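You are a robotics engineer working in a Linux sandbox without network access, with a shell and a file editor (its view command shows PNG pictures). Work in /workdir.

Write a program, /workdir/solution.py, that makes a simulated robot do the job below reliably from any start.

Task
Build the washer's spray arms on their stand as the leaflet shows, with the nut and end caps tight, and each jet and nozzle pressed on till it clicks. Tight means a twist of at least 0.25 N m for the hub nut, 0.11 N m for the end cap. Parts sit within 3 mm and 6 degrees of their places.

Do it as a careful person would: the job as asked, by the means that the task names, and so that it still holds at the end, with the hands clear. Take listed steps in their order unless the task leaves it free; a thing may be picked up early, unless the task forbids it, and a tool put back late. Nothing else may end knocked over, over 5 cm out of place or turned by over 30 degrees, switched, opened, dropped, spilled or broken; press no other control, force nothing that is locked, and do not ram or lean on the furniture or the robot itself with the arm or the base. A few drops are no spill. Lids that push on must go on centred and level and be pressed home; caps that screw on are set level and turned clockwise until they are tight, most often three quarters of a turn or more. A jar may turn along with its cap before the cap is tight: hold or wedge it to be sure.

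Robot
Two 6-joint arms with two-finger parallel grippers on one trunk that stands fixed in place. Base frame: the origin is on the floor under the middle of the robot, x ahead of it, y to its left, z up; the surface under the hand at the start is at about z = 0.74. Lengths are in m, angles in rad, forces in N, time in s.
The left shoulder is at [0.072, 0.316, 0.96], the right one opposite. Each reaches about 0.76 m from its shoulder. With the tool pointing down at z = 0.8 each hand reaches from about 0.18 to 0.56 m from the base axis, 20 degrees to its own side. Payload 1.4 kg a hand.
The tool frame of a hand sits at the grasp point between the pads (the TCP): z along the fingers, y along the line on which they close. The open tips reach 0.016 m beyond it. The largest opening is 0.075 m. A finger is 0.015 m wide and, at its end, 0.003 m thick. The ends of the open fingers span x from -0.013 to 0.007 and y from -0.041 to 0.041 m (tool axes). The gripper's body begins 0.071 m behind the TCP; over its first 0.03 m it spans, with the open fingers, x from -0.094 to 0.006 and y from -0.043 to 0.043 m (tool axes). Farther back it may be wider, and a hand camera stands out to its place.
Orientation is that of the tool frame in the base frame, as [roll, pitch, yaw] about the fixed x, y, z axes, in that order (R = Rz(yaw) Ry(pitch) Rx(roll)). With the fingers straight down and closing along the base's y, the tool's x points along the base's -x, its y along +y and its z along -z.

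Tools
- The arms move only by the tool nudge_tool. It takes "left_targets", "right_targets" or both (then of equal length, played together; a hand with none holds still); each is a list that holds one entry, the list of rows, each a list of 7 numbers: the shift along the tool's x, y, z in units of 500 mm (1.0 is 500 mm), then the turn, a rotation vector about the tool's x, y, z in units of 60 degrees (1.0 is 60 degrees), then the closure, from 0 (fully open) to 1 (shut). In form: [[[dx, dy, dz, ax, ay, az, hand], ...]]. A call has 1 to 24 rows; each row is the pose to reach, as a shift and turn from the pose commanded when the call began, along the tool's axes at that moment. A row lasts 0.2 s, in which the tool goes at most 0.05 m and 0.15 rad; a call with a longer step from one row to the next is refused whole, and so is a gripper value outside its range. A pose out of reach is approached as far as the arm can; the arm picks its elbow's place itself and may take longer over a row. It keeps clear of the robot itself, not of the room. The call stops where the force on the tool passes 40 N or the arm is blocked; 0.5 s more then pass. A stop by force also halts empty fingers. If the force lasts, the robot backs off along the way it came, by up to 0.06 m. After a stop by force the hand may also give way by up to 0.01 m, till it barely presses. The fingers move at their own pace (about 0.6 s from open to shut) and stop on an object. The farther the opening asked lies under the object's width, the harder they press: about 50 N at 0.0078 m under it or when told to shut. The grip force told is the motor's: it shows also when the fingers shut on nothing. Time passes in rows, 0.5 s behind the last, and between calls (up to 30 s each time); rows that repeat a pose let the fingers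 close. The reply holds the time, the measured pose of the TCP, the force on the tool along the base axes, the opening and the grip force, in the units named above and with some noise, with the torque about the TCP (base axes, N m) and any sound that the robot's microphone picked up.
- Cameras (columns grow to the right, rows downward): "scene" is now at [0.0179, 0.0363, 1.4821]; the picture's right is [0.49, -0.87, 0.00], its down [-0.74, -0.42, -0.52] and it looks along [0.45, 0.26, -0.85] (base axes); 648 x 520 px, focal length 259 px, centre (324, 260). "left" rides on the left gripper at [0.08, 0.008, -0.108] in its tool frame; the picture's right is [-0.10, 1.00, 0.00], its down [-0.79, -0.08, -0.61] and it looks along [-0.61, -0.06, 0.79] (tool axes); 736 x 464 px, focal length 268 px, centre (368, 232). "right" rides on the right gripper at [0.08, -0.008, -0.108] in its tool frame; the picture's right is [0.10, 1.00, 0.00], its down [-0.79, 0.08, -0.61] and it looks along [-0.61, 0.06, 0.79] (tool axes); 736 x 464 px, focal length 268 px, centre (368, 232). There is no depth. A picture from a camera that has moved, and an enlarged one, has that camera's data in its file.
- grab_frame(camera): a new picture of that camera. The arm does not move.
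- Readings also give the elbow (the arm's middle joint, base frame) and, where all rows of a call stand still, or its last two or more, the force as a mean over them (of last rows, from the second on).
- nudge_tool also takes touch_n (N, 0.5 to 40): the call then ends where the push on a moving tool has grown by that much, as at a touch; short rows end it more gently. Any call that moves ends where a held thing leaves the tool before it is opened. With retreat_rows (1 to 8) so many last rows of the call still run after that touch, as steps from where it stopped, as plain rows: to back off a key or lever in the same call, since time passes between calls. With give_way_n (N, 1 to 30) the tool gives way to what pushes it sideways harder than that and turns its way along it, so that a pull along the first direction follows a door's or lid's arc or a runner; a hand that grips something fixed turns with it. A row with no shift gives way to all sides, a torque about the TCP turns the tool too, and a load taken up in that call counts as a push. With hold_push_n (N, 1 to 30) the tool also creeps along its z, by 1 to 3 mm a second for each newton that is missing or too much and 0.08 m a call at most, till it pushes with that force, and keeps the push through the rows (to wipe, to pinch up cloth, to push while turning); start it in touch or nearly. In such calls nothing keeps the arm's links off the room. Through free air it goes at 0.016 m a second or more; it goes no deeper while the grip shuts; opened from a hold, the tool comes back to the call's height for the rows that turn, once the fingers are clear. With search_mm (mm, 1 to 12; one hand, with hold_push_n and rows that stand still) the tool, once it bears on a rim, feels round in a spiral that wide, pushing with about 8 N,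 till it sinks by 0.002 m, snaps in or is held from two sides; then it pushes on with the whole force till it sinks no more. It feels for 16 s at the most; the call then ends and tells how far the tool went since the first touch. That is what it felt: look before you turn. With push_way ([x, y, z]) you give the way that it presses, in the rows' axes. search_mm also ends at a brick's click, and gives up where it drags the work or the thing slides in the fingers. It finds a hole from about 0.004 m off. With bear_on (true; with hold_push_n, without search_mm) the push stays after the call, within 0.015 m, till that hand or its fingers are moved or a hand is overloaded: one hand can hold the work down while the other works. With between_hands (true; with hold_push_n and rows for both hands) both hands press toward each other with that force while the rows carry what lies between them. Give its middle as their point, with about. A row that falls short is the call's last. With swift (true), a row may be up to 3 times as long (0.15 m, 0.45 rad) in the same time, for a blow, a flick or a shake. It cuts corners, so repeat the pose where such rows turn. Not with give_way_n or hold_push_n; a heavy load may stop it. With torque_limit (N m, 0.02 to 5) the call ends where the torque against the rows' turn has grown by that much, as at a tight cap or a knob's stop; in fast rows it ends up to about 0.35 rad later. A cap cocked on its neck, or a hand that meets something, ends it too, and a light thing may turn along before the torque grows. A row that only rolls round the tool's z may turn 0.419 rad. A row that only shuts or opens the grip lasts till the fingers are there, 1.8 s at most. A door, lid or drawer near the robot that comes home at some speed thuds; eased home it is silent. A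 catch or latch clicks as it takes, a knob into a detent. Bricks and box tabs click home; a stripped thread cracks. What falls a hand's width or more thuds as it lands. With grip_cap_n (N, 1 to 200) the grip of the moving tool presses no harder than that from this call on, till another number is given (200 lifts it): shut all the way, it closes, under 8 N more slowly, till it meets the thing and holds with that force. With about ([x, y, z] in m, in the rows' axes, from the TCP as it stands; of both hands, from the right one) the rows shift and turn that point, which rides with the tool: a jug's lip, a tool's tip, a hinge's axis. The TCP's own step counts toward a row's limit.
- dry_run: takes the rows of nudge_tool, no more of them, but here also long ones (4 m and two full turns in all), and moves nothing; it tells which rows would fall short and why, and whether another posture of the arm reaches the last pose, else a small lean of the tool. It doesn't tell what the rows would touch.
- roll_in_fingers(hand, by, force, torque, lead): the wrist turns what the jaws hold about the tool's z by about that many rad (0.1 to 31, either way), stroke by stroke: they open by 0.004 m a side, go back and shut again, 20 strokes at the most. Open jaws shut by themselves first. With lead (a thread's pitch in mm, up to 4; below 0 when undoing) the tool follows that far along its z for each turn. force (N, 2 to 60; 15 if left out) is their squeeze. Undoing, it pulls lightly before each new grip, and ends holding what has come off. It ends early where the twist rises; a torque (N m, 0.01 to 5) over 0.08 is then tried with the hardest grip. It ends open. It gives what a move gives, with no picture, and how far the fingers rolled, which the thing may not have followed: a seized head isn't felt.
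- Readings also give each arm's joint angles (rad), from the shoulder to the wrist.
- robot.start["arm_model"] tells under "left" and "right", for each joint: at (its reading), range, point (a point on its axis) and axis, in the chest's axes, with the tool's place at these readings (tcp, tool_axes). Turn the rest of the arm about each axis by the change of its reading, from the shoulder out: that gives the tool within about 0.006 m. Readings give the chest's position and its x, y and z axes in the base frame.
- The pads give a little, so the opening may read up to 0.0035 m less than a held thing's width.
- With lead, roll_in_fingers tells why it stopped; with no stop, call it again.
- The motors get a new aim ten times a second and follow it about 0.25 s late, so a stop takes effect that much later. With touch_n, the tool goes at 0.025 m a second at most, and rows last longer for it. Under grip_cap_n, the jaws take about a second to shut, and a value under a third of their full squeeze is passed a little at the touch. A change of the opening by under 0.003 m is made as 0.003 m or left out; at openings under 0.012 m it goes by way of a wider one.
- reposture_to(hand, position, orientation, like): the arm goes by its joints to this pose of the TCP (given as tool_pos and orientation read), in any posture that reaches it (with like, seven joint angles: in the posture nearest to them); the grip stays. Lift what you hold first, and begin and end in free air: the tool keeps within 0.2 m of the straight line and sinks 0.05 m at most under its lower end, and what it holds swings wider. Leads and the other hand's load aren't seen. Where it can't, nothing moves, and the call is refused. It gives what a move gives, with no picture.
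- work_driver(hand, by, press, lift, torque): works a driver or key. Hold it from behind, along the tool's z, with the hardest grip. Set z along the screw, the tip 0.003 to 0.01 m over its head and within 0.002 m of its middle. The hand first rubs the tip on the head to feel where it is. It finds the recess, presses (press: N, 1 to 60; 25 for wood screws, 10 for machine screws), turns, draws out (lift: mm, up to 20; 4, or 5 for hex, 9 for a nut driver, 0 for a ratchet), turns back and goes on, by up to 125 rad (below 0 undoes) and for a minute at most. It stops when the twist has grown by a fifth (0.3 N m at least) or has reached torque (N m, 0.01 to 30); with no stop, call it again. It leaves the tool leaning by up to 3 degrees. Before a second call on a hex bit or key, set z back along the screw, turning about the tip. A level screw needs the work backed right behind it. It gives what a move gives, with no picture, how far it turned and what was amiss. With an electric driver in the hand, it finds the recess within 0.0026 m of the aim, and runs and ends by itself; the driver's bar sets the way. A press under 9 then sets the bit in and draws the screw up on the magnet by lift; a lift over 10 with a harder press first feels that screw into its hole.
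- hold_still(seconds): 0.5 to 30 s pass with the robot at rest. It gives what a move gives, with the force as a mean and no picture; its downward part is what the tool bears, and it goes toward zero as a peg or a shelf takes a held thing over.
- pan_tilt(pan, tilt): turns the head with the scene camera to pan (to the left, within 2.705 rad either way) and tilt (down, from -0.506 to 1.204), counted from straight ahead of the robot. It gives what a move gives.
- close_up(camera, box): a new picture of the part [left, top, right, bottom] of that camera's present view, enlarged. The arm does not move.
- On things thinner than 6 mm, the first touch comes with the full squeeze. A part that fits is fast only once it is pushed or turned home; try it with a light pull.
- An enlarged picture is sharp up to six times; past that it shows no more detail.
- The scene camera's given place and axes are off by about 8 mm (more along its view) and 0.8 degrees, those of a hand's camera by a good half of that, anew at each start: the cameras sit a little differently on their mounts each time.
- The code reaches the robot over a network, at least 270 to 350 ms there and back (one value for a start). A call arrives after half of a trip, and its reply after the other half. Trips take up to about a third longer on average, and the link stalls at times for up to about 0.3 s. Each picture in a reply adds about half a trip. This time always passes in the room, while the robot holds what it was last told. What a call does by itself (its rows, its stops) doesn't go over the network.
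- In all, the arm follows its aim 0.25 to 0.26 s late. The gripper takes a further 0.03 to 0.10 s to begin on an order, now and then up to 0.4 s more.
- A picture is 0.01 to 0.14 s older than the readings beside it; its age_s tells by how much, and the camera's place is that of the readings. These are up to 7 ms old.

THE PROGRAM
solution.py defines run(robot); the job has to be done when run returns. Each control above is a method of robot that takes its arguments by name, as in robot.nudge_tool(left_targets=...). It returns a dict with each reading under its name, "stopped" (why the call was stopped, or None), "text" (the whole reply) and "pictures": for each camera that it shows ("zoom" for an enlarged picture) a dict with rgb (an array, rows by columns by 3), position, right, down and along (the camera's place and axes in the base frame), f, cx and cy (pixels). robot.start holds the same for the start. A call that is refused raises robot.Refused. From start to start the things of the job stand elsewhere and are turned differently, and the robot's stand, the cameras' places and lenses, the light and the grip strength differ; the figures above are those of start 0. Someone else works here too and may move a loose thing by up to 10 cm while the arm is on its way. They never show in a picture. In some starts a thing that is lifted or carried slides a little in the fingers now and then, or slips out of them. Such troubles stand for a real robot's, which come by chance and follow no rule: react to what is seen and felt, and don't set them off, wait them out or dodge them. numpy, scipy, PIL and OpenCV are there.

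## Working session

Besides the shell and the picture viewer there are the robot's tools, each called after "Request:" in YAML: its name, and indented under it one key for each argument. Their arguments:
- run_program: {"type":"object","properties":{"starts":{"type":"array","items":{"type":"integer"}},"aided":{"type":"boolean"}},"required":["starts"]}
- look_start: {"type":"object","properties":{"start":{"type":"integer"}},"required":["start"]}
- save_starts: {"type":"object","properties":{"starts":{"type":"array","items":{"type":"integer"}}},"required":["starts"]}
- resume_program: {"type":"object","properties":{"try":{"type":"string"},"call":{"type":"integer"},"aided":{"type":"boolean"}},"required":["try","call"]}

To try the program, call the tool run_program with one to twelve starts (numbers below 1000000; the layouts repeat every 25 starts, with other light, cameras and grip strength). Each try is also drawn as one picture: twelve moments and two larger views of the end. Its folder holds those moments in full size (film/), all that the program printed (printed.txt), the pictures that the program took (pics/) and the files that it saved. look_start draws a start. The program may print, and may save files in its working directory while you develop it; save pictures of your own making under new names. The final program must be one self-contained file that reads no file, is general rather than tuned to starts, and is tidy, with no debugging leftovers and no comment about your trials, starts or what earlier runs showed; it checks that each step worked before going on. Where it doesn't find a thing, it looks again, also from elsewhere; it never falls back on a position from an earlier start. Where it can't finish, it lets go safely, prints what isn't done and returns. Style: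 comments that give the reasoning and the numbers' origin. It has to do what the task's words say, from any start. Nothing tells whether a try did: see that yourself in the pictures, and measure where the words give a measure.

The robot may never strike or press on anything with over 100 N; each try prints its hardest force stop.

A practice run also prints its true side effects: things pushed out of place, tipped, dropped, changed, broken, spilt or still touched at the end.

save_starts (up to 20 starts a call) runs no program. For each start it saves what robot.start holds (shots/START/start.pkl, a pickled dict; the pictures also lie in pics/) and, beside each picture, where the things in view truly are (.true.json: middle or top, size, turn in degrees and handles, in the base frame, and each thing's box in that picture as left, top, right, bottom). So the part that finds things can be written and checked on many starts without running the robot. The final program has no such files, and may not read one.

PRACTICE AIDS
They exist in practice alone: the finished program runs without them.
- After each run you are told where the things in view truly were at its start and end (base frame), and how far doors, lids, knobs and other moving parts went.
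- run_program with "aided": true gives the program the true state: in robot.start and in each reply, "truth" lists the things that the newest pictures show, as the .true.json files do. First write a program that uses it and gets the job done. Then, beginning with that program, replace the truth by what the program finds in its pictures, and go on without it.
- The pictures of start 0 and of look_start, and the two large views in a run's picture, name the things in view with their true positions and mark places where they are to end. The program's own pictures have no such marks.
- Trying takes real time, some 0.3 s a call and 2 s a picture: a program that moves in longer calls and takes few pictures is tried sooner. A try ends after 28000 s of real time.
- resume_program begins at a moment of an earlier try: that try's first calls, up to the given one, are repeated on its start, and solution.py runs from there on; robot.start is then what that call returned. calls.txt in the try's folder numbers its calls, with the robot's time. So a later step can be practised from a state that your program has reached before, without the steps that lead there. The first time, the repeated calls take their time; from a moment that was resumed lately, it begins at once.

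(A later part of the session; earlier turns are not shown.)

```bash
cd /workdir/src; cat c_parts.py d_arm.py
```

```text
from b_vis import *
# ---------------------------------------------------------------- the kit
# Sizes are in mm, as measured in close-ups. A part's origin is the middle of its underside,
# z is its axis, and x runs along an arm or along the stand's plate.

class Kind:
    def __init__(self, name, shape, width, height, bite, tint=None, length=None, kg=0.):
        self.name, self.shape, self.tint, self.kg = name, shape, tint, kg
        self.width, self.height = width * MM, height * MM     # where the fingers take it
        self.bite = bite * MM                                 # fingertips above its underside
        self.round = length is None
        self.radius = (width if self.round else length) / 2 * MM
        self.most_tilt = np.pi if self.round else 35 * DEG     # past that the camera meets an arm's end
        self.reversible = name in ('bearing ring', 'spacer', 'thrust washer')
        self.convincing = 0.62 if self.round else 0.38      # a rating that chance edges do not reach
        self.lookalike = {'bearing ring': 0.22, 'thrust washer': 0.14, 'hub nut': 0.06, 'end cap': 0.03}.get(name, 0)
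        self.edge_count = 240 if self.round else 800
        self.points = np.vstack([piece.points for piece in shape])
        along = np.linspace(-1, 1, 15) * self.radius
        self.skin = self.points[::3] if self.round else np.array(
            [(x, y * self.width / 2, z * self.height) for x in along for y in (-1, 1) for z in (0, 1)])
        self.feet = self.points if self.round else np.vstack([self.points, np.outer(np.linspace(-1, 1, 41), [self.radius, 0, 0])])


def blade(root, root_width, tip, tip_width, corner, height, side):
    """One wing of a spray arm: tapered, with round corners, its edges filleted by 3 mm."""
    a, layers = np.linspace(0, np.pi / 2, 5), []
    for z, inset in ((0, 3), (0.9, 0.9), (3, 0), (height - 3, 0), (height - 0.9, 0.9), (height, 3)):
        r, w = corner - inset, root_width / 2 - inset
        half = np.vstack([np.c_[tip - corner + r * np.cos(a), tip_width / 2 - corner + r * np.sin(a), np.full(len(a), z)],
                          [root, w, z]])
        layers += [half, half * [1, -1, 1]]
    return Solid(np.vstack(layers) * [side, 1, 1] * MM, crease=2, weight=0.4)


def spout(x, r, bore, foot, top):
    """A nipple or a threaded neck on an arm, chamfered by 1 mm."""
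    return [lathe((r, foot), (r, top - 1.05), (r - 1.05, top), x=x, n=20), Rim(circle(bore, top, x, 20), weight=3)]


def plug(r):
    """A jet or a nozzle: a chamfered top with a small bore, a groove, and the socket underneath."""
    return [lathe((r, 0), (r, 14.6), (r - 2, 18), crease=0.7), Rim(circle(1.75, 18, n=16)),
            Rim(circle(r, 9), 0, 1, False), Rim(circle(r - 2.9 if r > 9 else r - 2.3, 0), -1, 1)]


def hoop(r, bore, height):
    return [lathe((r, 0), (r, height)), Rim(circle(bore, height), 1, 1, False), Rim(circle(bore, 0), -1, 1, False)]


JET_X, NECK_X, NOZZLE_X = (-97.9, -51.8, 51.8, 97.9), (-152, 152), (-119.1, -62.6, 62.6, 119.1)
BLUE, RED, GREEN, GOLD, DARK = (-.6, 0, .6), (.6, -.3, -.3), (-.6, .9, -.3), (.4, .2, -.6), (-1 / 3,) * 3

STAND = Kind('stand', [
    stack(oblong(100, 70, 3.5, 15), oblong(100, 70, 13.2, 15), oblong(99, 69, 14.2, 14), crease=2),
    lathe((25.2, 14.2), (25.2, 39.4)),
    stack(oblong(14, 9, 40), oblong(14, 9, 97.3), oblong(11.6, 6.6, 101.4), crease=1.2),
    lathe((4.9, 101.4), (4.9, 121), (3.6, 123), n=20, crease=2)], 18, 101, 44, length=245)
RING = Kind('bearing ring', hoop(26, 18, 8.6), 52, 8.6, 0.)
SPACER = Kind('spacer', hoop(23, 18, 19), 46, 19, 4., GREEN)
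WASHER = Kind('thrust washer', hoop(18, 5.7, 4), 36, 4, -1.5, GOLD)
NUT = Kind('hub nut', [lathe((19.15, 6), (19.15, 18.7), (18, 20)), lathe((10, 0), (10, 6)),
                       Rim(circle(5.4, 20), 1, 3, False), Rim(circle(5.4, 0), -1, 3, False)], 38, 20, 5.)
CAP = Kind('end cap', [lathe((13.95, 0), (14.2, 2), (14.2, 15.5), (12.95, 18.9), crease=0.8),
                       Rim(circle(10.5, 0), -1, weight=1)], 28, 19, 4.)
JET = Kind('jet', plug(9.5), 19, 18, 3.5, BLUE)
NOZZLE = Kind('nozzle', plug(7.5), 15, 18, 3.5, RED)
WASH_ARM = Kind('wash arm', sum(
    [spout(x, 5.05, 2.4, 20, 27.8) for x in JET_X] + [spout(x, 9.1, 6, 20, 29.9) for x in NECK_X],
    [stack(oblong(24, 24, 0), oblong(24, 24, 20)), Rim(oblong(14.5, 9.6, 20), blind=False),
     blade(24, 38, 170, 31, 13, 20, 1), blade(24, 38, 170, 31, 13, 20, -1)]), 48, 20, 4., length=340, kg=0.3)
RINSE_ARM = Kind('rinse arm', sum(
    [spout(x, 4.1, 1.9, 14, 21.9) for x in NOZZLE_X],
    [stack(oblong(22, 22, 0), oblong(22, 22, 14)), Rim(oblong(9.6, 14.6, 14), blind=False),
     blade(22, 24.2, 135, 19.7, 7, 14, 1), blade(22, 24.2, 135, 19.7, 7, 14, -1)]), 44, 14, 2.5, length=270, kg=0.15)


def block(x, y, a, b, top, corner=0):
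    return Solid(np.vstack([oblong(a, b, z, corner) for z in (0, top)]) + [x * MM, y * MM, 0], crease=2)


# The parts lie on and round two boards, left and right of the stand; x points toward the leaflet.
BOARD = [block(0, 0, 175, 110, 8, 12)]
BOARD_Y = (0.305, -0.305)
RESTS = ([block(x, -75, 4, 25, 18) for x in (-110, 110)],
         [block(x, 75, 4, 25, 18) for x in (-85, 85)] + [block(-40, -55, 9, 9, 18, 8)])
PEGS = ([block(x, -10, 4, 4, 13) for x in (-135, -75, -15, 45)] + [block(x, 55, 7, 7, 12, 6) for x in (-135, -70)],
        [block(x, 15, 3, 3, 13) for x in (-135, -75, -15, 45)] + [block(-40, -55, 4, 4, 24)])
LEAFLET = [block(270, 0, 75, 213, 310)]     # stands behind the gap between the boards
from c_parts import *
# ---------------------------------------------------------------- the arms
# Link lengths and ranges are those of robot.start["arm_model"]. Angles are kept in one
# convention for both arms: yaw, shoulder, elbow, wrist pitch, wrist yaw, roll.

SIDES = {'left': 1, 'right': -1}
UPPER_ARM, FOREARM, KINK = 0.264, np.hypot(0.245, 0.06), np.arctan2(0.06, 0.245)
LOWEST = np.array([-2.583, -1.536, 0.035, -1.536, -1.536, -2.059])
HIGHEST = np.array([3.019, 2.059, 3.054, 1.536, 1.536, 2.059])


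def shoulder(side):
    return np.array([0.06, 0.3 * side, 0.96])


def forward(side, q):
    """The tool's pose by the drawing, with a point on each joint's axis and these axes."""
    R, p, points, axes = np.eye(3), shoulder(side), [], []
    for link, axis, angle in (((0, 0, 0), 2, q[0]), ((0.02, 0, 0), 1, q[1]),
                              ((0, 0, UPPER_ARM), 1, q[2] - np.pi / 2), ((0.245, 0, 0.06), 1, q[3]),
                              ((0.074, 0, 0), 2, -q[4]), ((0, 0, 0), 0, q[5])):
        p = p + R @ link
        points.append(p)
        axes.append(R[:, axis])
        R = R @ turn(axis, angle)
    axes[4] = -axes[4]
    return pose(R @ ry(np.pi / 2), p + R @ [0.1663, 0, -0.044]), np.array(points), np.array(axes)


def inverse(side, T):
    """Joint angles for a pose or a stack of poses; NaN where the arm is too short."""
    R = T[..., :3, :3]
    wrist = T[..., :3, 3] - 0.1663 * R[..., 2] - 0.044 * R[..., 0] - shoulder(side)
    yaw = heading_of(wrist)
    M = rz(-yaw) @ R @ ry(-np.pi / 2)
    swing, pitch = -np.arcsin(np.clip(M[..., 1, 0], -1, 1)), np.arctan2(-M[..., 2, 0], M[..., 0, 0])
    N = rz(swing) @ ry(-pitch) @ M
    r, z = norm(wrist[..., :2]) - 0.02 - 0.074 * np.cos(pitch), wrist[..., 2] + 0.074 * np.sin(pitch)
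    cos = (r * r + z * z - UPPER_ARM ** 2 - FOREARM ** 2) / (2 * UPPER_ARM * FOREARM)
    bend = np.where(np.abs(cos) <= 1, np.arccos(np.clip(cos, -1, 1)), np.nan)
    lean = np.arctan2(r, z) - np.arctan2(FOREARM * np.sin(bend), UPPER_ARM + FOREARM * np.cos(bend))
    return np.stack([yaw, lean, bend + KINK, pitch - lean - bend - KINK + np.pi / 2, swing,
                     np.arctan2(N[..., 2, 1], N[..., 1, 1])], -1)


def leeway(side, q):
    """The angle left to the nearest stop. An elbow that is nearly straight has little reach left
    for its angle, so there 40 mm of reach count as 1 rad."""
    u = q * [-side, 1, 1, 1, 1, 1]
    left = np.minimum(np.minimum(u - LOWEST, HIGHEST - u).min(-1), 1.6 * (q[..., 2] - KINK) ** 2)
    return np.nan_to_num(left, nan=-1.)


def jacobian(side, q, point):
    _, points, axes = forward(side, q)
    return np.vstack([np.cross(axes, point - points).T, axes.T])


def weight_torques(side, q):
    """Rough torques of the links' own weight; the joints sag and rub in proportion."""
    T, P, axes = forward(side, q)
    torque = np.zeros(6)
    for middle, kg, n in (((P[1] + P[2]) / 2, 1.5, 2), ((P[2] + P[3]) / 2, 1., 3), (P[4], 0.6, 4),
                          (apply(T, [-0.04, 0, -0.1]), 0.8, 6)):
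        torque[:n] += np.sum(axes[:n] * np.cross(middle - P[:n], -9.81 * kg * UP), 1)
    return torque


def pointing(heading, tilt=0.):
    """The tool's axes with the fingers `tilt` out from straight down toward `heading`.
    They close across the heading, and the camera is on the side they come from."""
    return rz(heading) @ ry(-np.asarray(tilt)) @ np.diag([-1., 1, -1])


# A finger from its tip to its root: z, its span in x, its thickness (mm, tool axes).
FINGER = ((16, -7, 7, 3), (-20, -40, 7.5, 9), (-62, -100, 8, 22))
TIP = np.array([0, 0, 0.016])
OPEN = 0.075


def finger_shapes(width, margin=1.5):
    return [Solid(np.array([[x, side * (width / MM / 2 + y), z + margin] for z, back, front, thick in FINGER
                            for x in (back - margin, front + margin) for y in (-margin / 3, thick + margin)]) * MM)
            for side in (1, -1)]


class Arm:
    """One arm. `q` holds the motors' readings, `T` the tool's true pose as calibrated."""

    # What parts the readings from the truth, and the spread expected of each: joint offsets,
    # the camera's mount, the arm's mount, sag per N m, and backlash.
    OFFSET, MOUNT, BASE, SAG, BACKLASH = (slice(6 * i, 6 * i + 6) for i in range(5))
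    SPREAD = np.r_[[.035] * 6, .005, .004, .006, [.006] * 3, [.01] * 3, .012, .012, 1e-4,
                   1e-5, .001, .001, [.005] * 3, [.001] * 6]
    USUAL = np.r_[np.zeros(24), np.array([.14, 0, 0, .08, .15, .1]) * DEG]
    # A moving joint trails its command by about this much, because of its friction, and
    # comes to rest at random within about SCATTER of that.
    TRAIL = np.array([.45, .7, 1.05, 1.35, .95, .7]) * DEG
    TRAIL_PER_NM = np.array([0, .09, 0, 0, 0, 0]) * DEG
    STIFFNESS = np.array([80, 80, 80, 20, 10, 10])      # N m a rad, from force and lag under load
    SCATTER = np.array([.12, .35, .3, .4, .2, .2]) * DEG

    def __init__(self, robot, hand):
        self.robot, self.hand, self.side = robot, hand, SIDES[hand]
        self.errors, self.sightings = self.USUAL.copy(), []
        self.friction = np.array([[1, 1.12, 1.15, 1, 1, 1], [1, 0.87, 0.82, 1, 1, 1]])     # backward, forward
        self.q, self.play = inverse(self.side, self.reading(robot.start)), np.zeros(6)
        self.mount = inv(self.reading(robot.start)) @ camera_pose(robot.start['pictures'][hand])
        self.whole = robot.start['pictures'][hand]
        self.closure, self.held, self.parked, self.other, self.clicks = 0., None, False, None, 0
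        self.twisted = False        # whether the last stop came from a torque limit
        self.take(robot.start)
        self.restate()

    def reading(self, reply):
        R = Rotation.from_euler('xyz', reply[self.hand + '_orientation']).as_matrix()
        return pose(R, reply[self.hand + '_tool_pos'])

    def note_pose(self, T):
        q = inverse(self.side, T)
        if not np.isnan(q).any():
            # Each gear lies on the side of its backlash that it was last driven to.
            self.q, self.play = q, np.clip(self.play + (q - self.q) / (0.15 * DEG), -1, 1)

    def take(self, reply):
        self.reply, self.width = reply, reply[self.hand + '_grip_width']
        self.clicks += 'snap' in reply['text'] or 'click' in reply['text']
        self.note_pose(self.reading(reply))
        return reply

    def call(self, name, **arguments):
        return self.take(getattr(self.robot, name)(**arguments))

    # -- readings and truth

    def twist(self, q, play):
        e = self.errors
        return e[self.OFFSET] + e[self.SAG] * weight_torques(self.side, q) - e[self.BACKLASH] * play

    @property
    def base(self):
        centre = pose(p=shoulder(self.side))
        return moved(centre, self.errors[self.BASE]) @ inv(centre)

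    @property
    def lens(self):
        return moved(self.mount, self.errors[self.MOUNT])

    def true_pose(self, q, play):
        return self.base @ forward(self.side, q + self.twist(q, play))[0]

    @property
    def T(self):
        return self.true_pose(self.q, self.play)

    def levers(self, point):
        """The Jacobian at a point that is given in the tool's axes."""
        q = self.q + self.twist(self.q, self.play)
        return jacobian(self.side, q, apply(forward(self.side, q)[0], point))

    def roughly(self, T):
        """Motor angles for a stack of true poses, leaving out sag and backlash."""
        return inverse(self.side, inv(self.base) @ T) - self.errors[self.OFFSET]

    def angles(self, T):
        q = self.roughly(T)
        if leeway(self.side, q) < 0.02:
            raise Trouble('out of reach')
        play = np.clip(self.play + (q - self.q) / (0.3 * DEG), -1, 1)
        return q + self.errors[self.OFFSET] - self.twist(q, play)

    # -- moving

    def restate(self, q=None):
        """Rows count from the last command, which no reply tells; this sets it anew."""
        self.aim = self.q if q is None else q
        self.command = forward(self.side, self.aim)[0]
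        self.call('reposture_to', hand=self.hand, position=self.command[:3, 3].tolist(),
                  orientation=Rotation.from_matrix(self.command[:3, :3]).as_euler('xyz').tolist(),
                  like=list(self.reply[self.hand + '_joint angles']))

    def relax(self):
        """Takes back a command that lies beyond what the hand touches."""
        here = forward(self.side, self.q)[0]
        self.rows(steps(self.command, here, 0.015, 0.1) + [here])

    def rows(self, poses, **options):
        """Plays commanded poses. Gives whether they all ran."""
        for i in range(0, len(poses), 24):
            offsets = [diff(inv(self.command) @ P, np.eye(4)) for P in poses[i:i + 24]]
            table = [[*(d[:3] / 0.5).tolist(), *(d[3:] / (60 * DEG)).tolist(), self.closure] for d in offsets]
            reply = self.call('nudge_tool', **{self.hand + '_targets': [table]}, **options)
            self.command = poses[i:i + 24][-1]
            self.aim = inverse(self.side, self.command)
            if reply['stopped'] or 'out of reach' in reply['text']:
                self.twisted = 'torque' in (reply['stopped'] or '')
                self.restate()
                return False
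        return True

    def trail(self, q, way):
        friction = np.where(way > 0, self.friction[1], self.friction[0])
        return friction * (self.TRAIL + self.TRAIL_PER_NM * np.abs(weight_torques(self.side, q)))

    def droop(self, q):
        """How much the joints give under the held part's weight."""
        if self.held is None or not self.held.kind.kg:
            return 0
        return jacobian(self.side, q, forward(self.side, q)[0][:3, 3])[2] * 9.81 * self.held.kind.kg / self.STIFFNESS

    def follow(self, path, rest=2, **stop):
        """Leads the motors through these angles. Each command runs ahead of a moving joint by
        as much as friction holds it back; on a short way, by as much as it does already. A joint
        that is to stand still is slackened, or it would slip while the others move."""
        start, lag = self.q, self.aim - self.q - self.droop(self.q)
        lead = np.clip(lag, -0.35 * self.trail(start, -1), 0.35 * self.trail(start, 1))
        at, reversed_at, poses = start, start, [self.command]
        for q in path:
            moves, way = np.abs(q - at) > 0.12 * DEG, np.sign(q - at)
            trail = self.trail(q, way)
            taut = (np.abs(q - start) < 3.5 * DEG) & (way * lag > 0.7 * trail)
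            reversed_at = np.where(moves & (way * lead < 0), at, reversed_at)
            lead, at = np.where(moves, np.where(taut, lag, way * trail), lead), np.where(moves, q, at)
            aim = at + lead + self.droop(q)
            aim[2] = max(aim[2], KINK + 2 * DEG)
            poses += steps(poses[-1], forward(self.side, aim)[0], 0.049, 0.147)
        if not self.rows(poses[1:] + poses[-1:] * rest, **stop):
            if stop and self.twisted:
                return False
            raise Trouble('the %s arm was stopped on its way' % self.hand)
        TRAILS.append((self.side, start, at, lead, self.q, len(poses), path[-3:], self.held and self.held.kind.name))  #DBG
        # Friction differs from arm to arm; each long move tells a little more of it.
        felt = np.clip(np.sign(lead) * (at + lead - self.q) / self.trail(at, lead), 0.5, 1.5)
        self.friction *= np.where((np.abs(at - reversed_at) > 3 * DEG) & [lead < 0, lead > 0], felt, 1) ** 0.08
        return True

    def strain(self, goal):
        """A short move under load: the command stays as far ahead as the load has made it."""
        command = forward(self.side, self.angles(goal) + self.aim - self.q)[0]
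        if not self.rows(steps(self.command, command, 0.012, 0.06) + [command]):
            raise Trouble('the %s arm was stopped under its load' % self.hand)

    def sweep(self, start, end):
        """Angles evenly from start to end, as far apart as one row can go."""
        for n in itertools.count(1):
            path = np.linspace(start, end, n + 1)
            P = np.array([forward(self.side, q)[0] for q in path])
            E = inv(P[:-1]) @ P[1:]
            if norm(E[:, :3, 3]).max() < 0.046 and norm(rotvec(E[:, :3, :3])).max() < 0.138:
                return list(path[1:])

    def line(self, *goals, step=0.015, rest=2):
        """Straight from pose to pose."""
        poses = [self.T]
        for goal in goals:
            poses += steps(poses[-1], goal, step, 5 * step)
        self.follow([self.angles(P) for P in poses[1:]], rest)

    def dip(self, goal, point, tries=2):
        """Takes a point of the tool to its height in `goal` by the shoulder alone: however that
        joint sticks and slips, the point keeps to one arc. Gives how much too high it ends."""
        for again in range(tries):
            high = (apply(self.T, point) - apply(goal, point))[2]
            if (high if again else abs(high)) < 1.2 * MM:
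                break
            change = np.eye(6)[1] * high / -self.levers(point)[2, 1]
            self.follow(self.q + change * np.linspace(0, 1, 2 + int(abs(high) / 0.003))[1:, None])
            say('      dip', round(high / MM, 1), '->', mmdeg(apply(self.T, point) - apply(goal, point)), self.reply[self.hand + '_force'])  #DBG
        return (apply(self.T, point) - apply(goal, point))[2]

    def settle(self, goal, point, within, free_spin=False, tries=4):
        """Brings a point of the tool on to the arc along which `dip` takes it to its place in
        `goal`. A joint that starts to move jumps and stops a little at random, so only the
        fewest and finest that will do are used. A lean of 1 degree counts like 0.35 mm; a round
        part may spin almost freely."""
        weight = np.r_[1, 1, 0, np.array([0.35, 0.35, 0.15 if free_spin else 0.6]) * MM / DEG]
        for left in range(tries, -1, -1):
            T, J = self.T, self.levers(point)
            along_arc = weight[:, None] * (np.eye(6) - np.outer(J[:, 1] / J[2, 1], np.eye(6)[2]))
            miss = along_arc @ np.r_[apply(goal, point) - apply(T, point), diff(goal, T)[3:] * (1, 1, not free_spin)]
            J, best, change = along_arc @ J, 0.8 * norm(miss) ** 2, None
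            for used in map(np.array, itertools.product((False, True), repeat=6)):
                if used.any() and not used[1]:
                    d = np.zeros(6)
                    d[used] = np.linalg.lstsq(J[:, used], miss, rcond=0.01)[0]
                    d = np.sign(d) * np.maximum(np.abs(d), 1.1 * self.SCATTER)
                    cost = norm(J @ d - miss) ** 2 + np.sum((J * (self.SCATTER + 0.05 * np.abs(d)))[:, used] ** 2)
                    if cost < best:
                        best, change = cost, d
            if norm(miss) < within or change is None or not left:
                say('      settled', mmdeg(miss / np.where(weight, weight, 1)), 'high', mmdeg(apply(T, point) - apply(goal, point))[2])  #DBG
                return
            slack = self.errors[self.BACKLASH] * (np.sign(change) - self.play) * (change != 0)
            self.follow([self.q + change + slack])
            say('      settle', mmdeg(miss / np.where(weight, weight, 1)), (change / DEG).round(2))  #DBG

    def poise(self, goal, point, within, free_spin=False, least=0.001):
        """Settles at least so high over the goal, and near enough to dip."""
        high = lambda: (apply(self.T, point) - apply(goal, point))[2]
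        for _ in range(2):
            if not least + 0.001 < high() < 0.012:
                self.dip(shift(goal, 0.006 * UP), point, 1)
            self.settle(goal, point, within, free_spin)
            if least < high() < 0.016:
                break

    def bear(self, newtons, point):
        """Presses straight down at this point. The joints are springs, so each is commanded ahead
        by its share of the force's torque, and by its friction."""
        torque = -newtons * self.levers(point)[2]
        ahead = torque / self.STIFFNESS
        rub = np.sign(ahead) * np.minimum(2 * np.abs(ahead), self.trail(self.q, ahead))
        command = forward(self.side, self.q + ahead + rub)[0]
        return self.rows(steps(self.command, command, 0.008, 0.05) + [command] * 2)

    def jaws(self, width, **options):
        self.closure = float(np.clip(1 - width / OPEN, 0, 1))
        self.rows([self.command], **options)

    # -- seeing

    def look(self, X=None, span=None, hiders=()):
        """A picture, enlarged so that it is `span` high at the point X."""
        box = None
        if X is not None:
            c = apply(inv(self.T @ self.lens), X)
            f, centre = self.whole['f'], (self.whole['cx'], self.whole['cy'])
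            box = zoom_box(self.whole, c[:2] / c[2] * f + centre, span / c[2] * f)
        picture = snapshot(self.robot, self.hand, box)
        self.note_pose(camera_pose(picture) @ inv(self.mount))
        return View.of(picture, self.T @ self.lens, [(finger_shapes(self.width), self.T), *hiders])


def zoom_box(whole, middle, height):
    """A box of the whole picture's proportions; enlarging past six times brings nothing."""
    size = np.array(np.shape(whole['rgb'])[1::-1])
    half = size / 2 * np.clip(height / size[1], 1 / 5.8, 1)
    middle = np.clip(middle, half, size - half)
    return [int(round(b)) for b in (*(middle - half), *(middle + half))]


def snapshot(robot, camera, box=None):
    if box is None:
        return robot.grab_frame(camera=camera)['pictures'][camera]
    return robot.close_up(camera=camera, box=box)['pictures']['zoom']
```

```bash
cd /workdir/src; cat e_plan.py f_cal.py
```

```text
from d_arm import *
# ---------------------------------------------------------------- room for the hand

CELL, CORNER, CELLS = 0.002, np.array([-0.3, -1.0]), (700, 1100)
FRONT = 0.165       # of the robot's own body, which overhangs the table up to z = 0.885
TRUNK = ([block(-35, 0, 200, 470, 145)], pose(p=TABLE * UP))


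def cells(X):
    return (np.asarray(X)[..., :2] - CORNER) / CELL


class Relief:
    """The height of everything on the table, as a map. All of it stands on the table, so a
    hand that is clear somewhere can also get there from straight above."""

    MARGINS = (0.002, 0.006, 0.012, 0.024)

    def __init__(self, fixed, things):
        self.heights = fixed.copy()
        for shape, T in things:
            for piece in shape:
                if isinstance(piece, Solid):
                    X = apply(T, piece.points)
                    corners = cv2.convexHull(np.rint(cells(X)[:, ::-1]).astype(np.int32))
                    u, v, w, h = cv2.boundingRect(corners)
                    window = self.heights[max(v, 0):v + h, max(u, 0):u + w]
                    layer = cv2.fillConvexPoly(np.zeros_like(window), corners - [max(u, 0), max(v, 0)],
                                               float(X[:, 2].max())) if window.size else 0
                    np.maximum(window, layer, out=window)
        self.widened = {None: self.heights}

    def height(self, X, margin=None):
        """The highest thing within MARGINS[margin] of each point."""
        if margin not in self.widened:
            size = 2 * round(self.MARGINS[margin] / CELL) + 1
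            self.widened[margin] = cv2.dilate(self.heights, cv2.getStructuringElement(cv2.MORPH_ELLIPSE, (size, size)))
        i, j = np.moveaxis(np.clip(np.rint(cells(X)).astype(int), 0, np.array(CELLS) - 1), -1, 0)
        return self.widened[margin][i, j]

    def gap(self, X, margin):
        """The least height of each row of points over it."""
        return (X[..., 2] - self.height(X, margin)).min(-1)


def finger_points(shut, wide):
    """Points on the fingers' edges while they go from wide to shut: near the tips, and above."""
    points = []
    for z in (16, 11, 5, -2, -10, -20, -31, -42, -52, -62):
        back, front, thick = (np.interp(-z, [-f[0] for f in FINGER], [f[k] for f in FINGER]) for k in (1, 2, 3))
        points += [(x, side * y, z) for x in (back, front) + ((0,) if z == 16 else ()) for side in (1, -1)
                   for y in (shut / MM / 2 + 2, wide / MM / 2 + thick)]
    points = np.array(points) * MM
    return points[points[:, 2] > 0], points[points[:, 2] < 0]


# The palm, the camera on its bar, and the wrist motors, in the tool's axes.
BODY = np.array([(x, y, -68) for x in (-95, -70, -45, -22, 0) for y in (-42, -21, 0, 21, 42)]
                + [(x, y, z) for x, z in ((101, -127), (83, -107), (73, -125)) for y in (-22, 0, 22)]
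                + [(x, 0, -120) for x in (15, 35, 55)]
                + [(-44 + 62 * np.cos(a), 62 * np.sin(a), z) for z in (-160, -200)
                   for a in np.arange(12) * np.pi / 6]) * MM


def forearm_points(side, q):
    """Points along the underside of the arm, from the elbow to the wrist."""
    lean, slope = q[..., 1, None], (q[..., 1] + q[..., 2] - KINK)[..., None]
    along = np.linspace(0, FOREARM, 8)
    r = 0.02 + UPPER_ARM * np.sin(lean) + along * np.sin(slope)
    z = UPPER_ARM * np.cos(lean) + along * np.cos(slope) - 0.06
    return np.stack([r * np.cos(q[..., :1]), r * np.sin(q[..., :1]), z], -1) + shoulder(side)


def cramped(side, q, hand):
    """Whether points of the hand come within 0.085 m of the axis of the arm's own pedestal or upper
    arm (the robot refuses from about 0.065 m on), or hand or forearm near the other arm or the neck."""
    X = (hand - shoulder(side)) @ rz(q[..., 0])
    pedestal = norm(X[..., :2]) ** 2 + np.maximum(X[..., 2], 0) ** 2
    X = (X - [0.02, 0, 0]) @ ry(q[..., 1])
    upper_arm = norm(X[..., :2]) ** 2 + (X[..., 2] - np.clip(X[..., 2], 0, UPPER_ARM)) ** 2
    X = np.concatenate([hand, forearm_points(side, q)], -2)[..., :2]
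    others = (norm(X - shoulder(-side)[:2]) < 0.16) | (norm(X) < 0.13)
    return (np.minimum(pedestal, upper_arm).min(-1) < 0.085 ** 2) | others.any(-1)


def effort(arm, T, relief, shut, wide, upright=True):
    """How awkward each of these poses is for the arm: infinite if out of reach or blocked,
    else growing as the joints near their stops or the hand nears something."""
    q = arm.roughly(T)
    room = leeway(arm.side, q)
    cost = np.full(len(T), np.inf)
    k = room > 0.1
    T, q, room = T[k], q[k], room[k]
    tips, fingers = (apply(T, points) for points in finger_points(shut, wide))
    body = np.concatenate([apply(T, BODY), forearm_points(arm.side, q)], 1)
    # The tips may brush what the part stands on; the rest has to stay above everything.
    blocked = (relief.gap(tips, 0) < -2.2 * MM) | (relief.gap(fingers, 0) < 2 * MM) | (relief.gap(body, 2) < 2 * MM)
    blocked |= cramped(arm.side, q, body[:, :len(BODY)])
    near = (1.0 * (relief.gap(tips, 1) < -2.2 * MM) + 1.0 * (relief.gap(fingers, 1) < 4 * MM)
            + 0.3 * (relief.gap(fingers, 2) < 4 * MM) + 0.7 * (relief.gap(body, 3) < 10 * MM))
    cost[k] = np.where(blocked, np.inf, 0.2 / room + near + 3 * upright * T[:, 2, 1] ** 2)
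    return cost


def in_sight(relief, eyes, X):
    """Whether nothing stands between each eye and the point X."""
    rays = unit(eyes - X)[:, None] * np.arange(0.03, 0.13, 0.004)[:, None]
    return relief.gap(X + rays, 1) > 0


def raised(arm, T, by):
    """The pose that much higher, drawn in toward the shoulder as far as the reach demands."""
    inward = unit((shoulder(arm.side) - T[:3, 3]) * [1, 1, 0])
    options = shift(T, by * (UP + np.linspace(0, 1, 11)[:, None] * inward))
    room = leeway(arm.side, arm.roughly(options))
    enough = room >= min(0.15, leeway(arm.side, arm.roughly(T)), room.max()) - 1e-9
    return options[np.argmax(enough)]


def within_reach(arm, T, give):
    """A pose at the very end of the reach, drawn in by at most `give` if it is beyond."""
    options = shift(T, np.arange(0, give, MM)[:, None] * unit((shoulder(arm.side) - T[:3, 3]) * [1, 1, 0]))
    inside = leeway(arm.side, arm.roughly(options)) > 0.06
    if not inside.any():
        raise OutOfReach('the place is beyond the reach of the %s arm' % arm.hand)
    return options[np.argmax(inside)]


def travel(arm, goal, relief, rest=2):
    """Up, across by the joints, and down; as low as is safe, so that a part that slips out
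    does not fall far."""
    hand = np.vstack(finger_points(arm.width, arm.width) + (BODY,))
    load = np.zeros((0, 3)) if arm.held is None else apply(arm.held.grip, arm.held.kind.skin)
    start, base, twist = arm.T, arm.base, arm.twist(arm.q, 0)
    lifts, ways = (0, 0.02, 0.04, 0.07, 0.1, 0.14, 0.19), []
    for up, down in sorted(itertools.product(lifts, lifts), key=sum):
        a, b = raised(arm, start, up), raised(arm, goal, down)
        ends = arm.roughly(np.array([a, b]))
        if leeway(arm.side, ends).min() < 0.02:
            continue
        way = np.linspace(*ends, 6 + int(np.abs(ends[1] - ends[0]).max() / 0.03))
        T = base @ np.array([forward(arm.side, q + twist)[0] for q in way])
        X = np.concatenate([apply(T, np.vstack([hand, load])), forearm_points(arm.side, way)], 1)
        if relief.gap(X[2:-2], 0).min() > 0.004 and not cramped(arm.side, way, apply(T, BODY))[2:-2].any():
            # The full margin cannot be had where the way begins or ends beside something tall.
            close = sum(np.sum(X[..., 2] - relief.height(X, margin) < 0.012) * weight for margin, weight in ((3, 1), (2, 5)))
            ways.append((close, up, down, a, b))
            if not close:
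                break
    if not ways:
        raise Trouble('no free way for the %s arm' % arm.hand)
    close, up, down, a, b = min(ways, key=lambda way: way[0])
    if close: say('   narrow way', close, up, down)  #DBG
    rise = [arm.angles(P) for P in steps(start, a, 0.03, 0.1)] if up else [arm.q]
    sink = [arm.angles(P) for P in [b] + (steps(b, goal, 0.025, 0.1) if down else [])]
    # The arm runs a quarter second late, so it waits a row at each corner.
    corner = lambda q, lift: [q] * (2 if lift else 1)
    arm.follow(rise + corner(rise[-1], up) + arm.sweep(rise[-1], sink[0]) + corner(sink[0], down) + sink[1:], rest)


# ---------------------------------------------------------------- grips

TILTS = np.arange(-180, 180, 5) * DEG


def grip_pose(kind, tilt):
    """The tool in the part's frame, `tilt` off its axis. The pads are to cover as much of that
    axis as they can while the corners of the tips, 7 mm to each side, keep off whatever the
    part may stand or lie on."""
    sin, cos = np.sin(tilt), np.cos(tilt)
    height = kind.bite + 7 * MM * abs(sin)
    height = kind.height / 2 if abs(cos) < 0.2 else height if cos > 0 else kind.height - height
    deep = np.sign(sin) * min(6.5 * MM * abs(sin) ** 1.5, kind.radius - 1.5 * MM - 7 * MM * abs(cos))
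    R = pointing(0, tilt)
    return pose(R, [deep, 0, height] - R @ TIP)


def opening(kind, roomy):
    return min(kind.width + (0.018 if roomy else 0.009), OPEN)


def spin_level(T):
    """A round part turned about its axis so that its y is level."""
    z = T[:3, 2]
    y = unit(np.cross(UP, z)) if norm(z[:2]) > 1e-3 else np.array([0., 1, 0])
    return pose(np.c_[np.cross(y, z), y, z], T[:3, 3])


def stances(arm, kind, T, relief, extra=None):
    """For each tilt of the grip: the least effort of holding the part where it is at T, the
    tool's pose for it, and whether the fingers may open wide there."""
    turns = np.arange(0, 360, 15) * DEG if kind.round else np.array([0, np.pi])
    grips = np.array([grip_pose(kind, tilt) for tilt in TILTS])
    P = (spin_level(T) if kind.round else T) @ pose(rz(turns))[None] @ grips[:, None]
    cost = np.full((2,) + P.shape[:2], np.inf)
    k = (P[..., 2, 2] < -np.cos(66 * DEG)) & (np.abs(P[..., 2, 1]) < (0.5 if kind.round else 0.8))
    k &= (np.abs(TILTS) <= kind.most_tilt + 1e-6)[:, None]
    if k.any():
        more = 0 if extra is None else extra(arm, P[k])
        for roomy in (0, 1):
            cost[roomy][k] = effort(arm, P[k], relief, kind.width, opening(kind, roomy)) + more + 0.6 * (1 - roomy)
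    spin, rows = cost.min(0).argmin(1), np.arange(len(TILTS))
    return cost.min(0)[rows, spin], P[rows, spin], cost[:, rows, spin].argmin(0)


def viewpoints(arm, X, relief, distance=0.2):
    """Poses from which the hand's camera sees X past the fingertips, the best first."""
    toward = heading_of(X - shoulder(arm.side))
    heading, tilt, far = (a.ravel() for a in np.meshgrid(np.arange(-90, 91, 15) * DEG, np.arange(-15, 50, 10) * DEG,
                                                         distance * np.array([1, 1.2, 1.5, 2])))
    R = pointing(toward + heading, tilt)
    sight = R @ arm.lens[:3, :3] @ unit(np.array([0, -0.36, 1]))
    T = pose(R, X - sight * far[:, None] - R @ arm.lens[:3, 3])
    cost = effort(arm, T, relief, OPEN, OPEN) + 3 * far / distance + 3 * sight[:, 2] + 0.2 * np.abs(heading)
    cost += 3 * np.maximum(0, 0.35 - angle_between(sight, -UP))      # a slant shows which end is up
    low = relief.gap(apply(T, np.vstack(finger_points(OPEN, OPEN) + (BODY,))), 3) < 0.025
    cost[low | ~in_sight(relief, apply(T, [arm.lens[:3, 3]])[:, 0], X)] = np.inf
    return [T[i] for i in np.argsort(cost) if np.isfinite(cost[i])]

from e_plan import *
# ---------------------------------------------------------------- calibration

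def sight_stand(view, T, reach, swing):
    """The stand's pose in this view, if it is within `reach` and the angle `swing` of T, and the
    weight matrix of that pose; None if it is not seen well."""
    plate, grain = STAND.shape[:1], 2 * MM if reach > 0.02 else MM
    search = Search(view.patch(T[:3, 3], 0.14 + reach, grain), BLUE)
    turns = np.arange(-(swing // (3 * DEG)), swing / (3 * DEG)) * 3 * DEG
    tries = [search.best(plate, moved(T, np.r_[view.T[:3, 2] * d, UP * a]), reach)
             for a in turns for d in ((-0.02, 0, 0.02) if reach > 0.04 else (0,))]
    T0 = T  #DBG
    T = expected = max(tries, key=lambda t: t[0])[1]
    prior = stiffness(np.eye(3), 0.02, 0.06)
    T = refine([view], plate, T, expected, prior, grain * np.array([6, 4, 2.5, 1.5]), BLUE)[0]
    T, share, H = refine([view], STAND.shape, T, expected, prior, [0.003, 0.002, 0.0015], count=400)
    say('   stand', mmdeg(diff(T, T0)), round(share, 2))  #DBG
    return (T, H) if share > 0.65 else None


def fit_errors(arm):
    """The arm's errors under which all its sightings of the stand agree."""
    for tolerance in (1e4, 100, 30, 30):
        H = np.diag(arm.SPREAD ** -2.)
        pull = H @ (arm.USUAL - arm.errors)
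        for q, play, stand, relative, W in arm.sightings:
            tool = arm.true_pose(q, play)
            camera, at = tool @ arm.lens, stand[:3, 3]
            rigid = lambda R, centre: np.block([[R, np.cross(R.T, at - centre).T], [0 * R, R]])
            Jq = jacobian(arm.side, q + arm.twist(q, play), apply(inv(arm.base), at))
            J = W @ np.c_[Jq, rigid(tool[:3, :3], camera[:3, 3]), rigid(np.eye(3), shoulder(arm.side)),
                          Jq * weight_torques(arm.side, q), -Jq * play]
            miss = W @ diff(stand, camera @ relative)
            w = 1 / (1 + miss @ miss / tolerance)
            H += w * J.T @ J
            pull += w * J.T @ miss
        arm.errors += np.linalg.solve(H, pull)


def calibration_postures(arm, X, relief, count, dice):
    """Postures as unlike each other as can be, from which the camera has X clear of the fingers."""
    n, draw = 20000, dice.uniform
    toward, reach = heading_of(X - shoulder(arm.side)) + draw(-0.9, 0.9, n), draw(0.2, 0.62, n)
    place = shoulder(arm.side) + np.c_[reach * np.cos(toward), reach * np.sin(toward), draw(-0.04, 0.04, n)]
    T = pose(pointing(toward + draw(-0.5, 0.5, n), draw(-20, 50, n) * DEG) @ rz(draw(-100, 100, n) * DEG), place)
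    c = (inv(T @ arm.lens) @ np.r_[X, 1])[:, :3]
    near = max(0.42, norm(X - shoulder(arm.side)) - 0.2)
    T = T[(c[:, 2] > 0.15) & (norm(c) < near) & (np.abs(c[:, 0] / c[:, 2]) < 0.7) & (np.abs(c[:, 1] / c[:, 2] + 0.42) < 0.16)]
    q = arm.roughly(T)
    high = relief.gap(apply(T, np.vstack(finger_points(OPEN, OPEN) + (BODY,))), 3) > 0.04
    q = q[high & (leeway(arm.side, q) > 0.25) & ~cramped(arm.side, np.nan_to_num(q), apply(T, BODY))]
    if len(q) < count:
        raise Trouble('the %s hand cannot get a view of the stand' % arm.hand)
    chosen = [q[norm(q - q.mean(0)).argmin()]]
    while len(chosen) < count:
        chosen.append(q[norm(q[:, None] - chosen).min(1).argmax()])
    tour = [chosen.pop(0)]
    while chosen:
        tour.append(chosen.pop(int(norm(np.array(chosen) - tour[-1]).argmin())))
    return tour


def calibrate(arm, stand, relief, dice):
    """The readings are some degrees off. Pictures of the stand from unlike postures tell how."""
    for q in calibration_postures(arm, stand[:3, 3], relief, 10, dice):
        travel(arm, arm.true_pose(q, 0), relief, rest=3)
        view = arm.look(stand[:3, 3] + 0.03 * UP, 0.45 if len(arm.sightings) < 3 else 0.26)
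        seen = sight_stand(view, stand, *((0.07, 10 * DEG) if len(arm.sightings) < 5 else (0.02, DEG)))
        if seen:
            # Beyond the picture's own error, a posture repeats to about 0.4 mm and 0.1 degrees.
            spread = np.linalg.inv(seen[1]) + np.diag([0.4 * MM] * 3 + [0.1 * DEG] * 3) ** 2
            arm.sightings.append((arm.q, arm.play, stand, inv(view.T) @ seen[0], np.linalg.inv(np.linalg.cholesky(spread))))
            fit_errors(arm)
    say('calibrated', arm.hand, (arm.errors[:6] / DEG).round(1), mmdeg(arm.errors[6:12]), mmdeg(arm.errors[12:18]), (arm.errors[18:] / DEG).round(2))  #DBG
    if len(arm.sightings) < 5:
        raise Trouble('the %s hand did not find the stand' % arm.hand)
```

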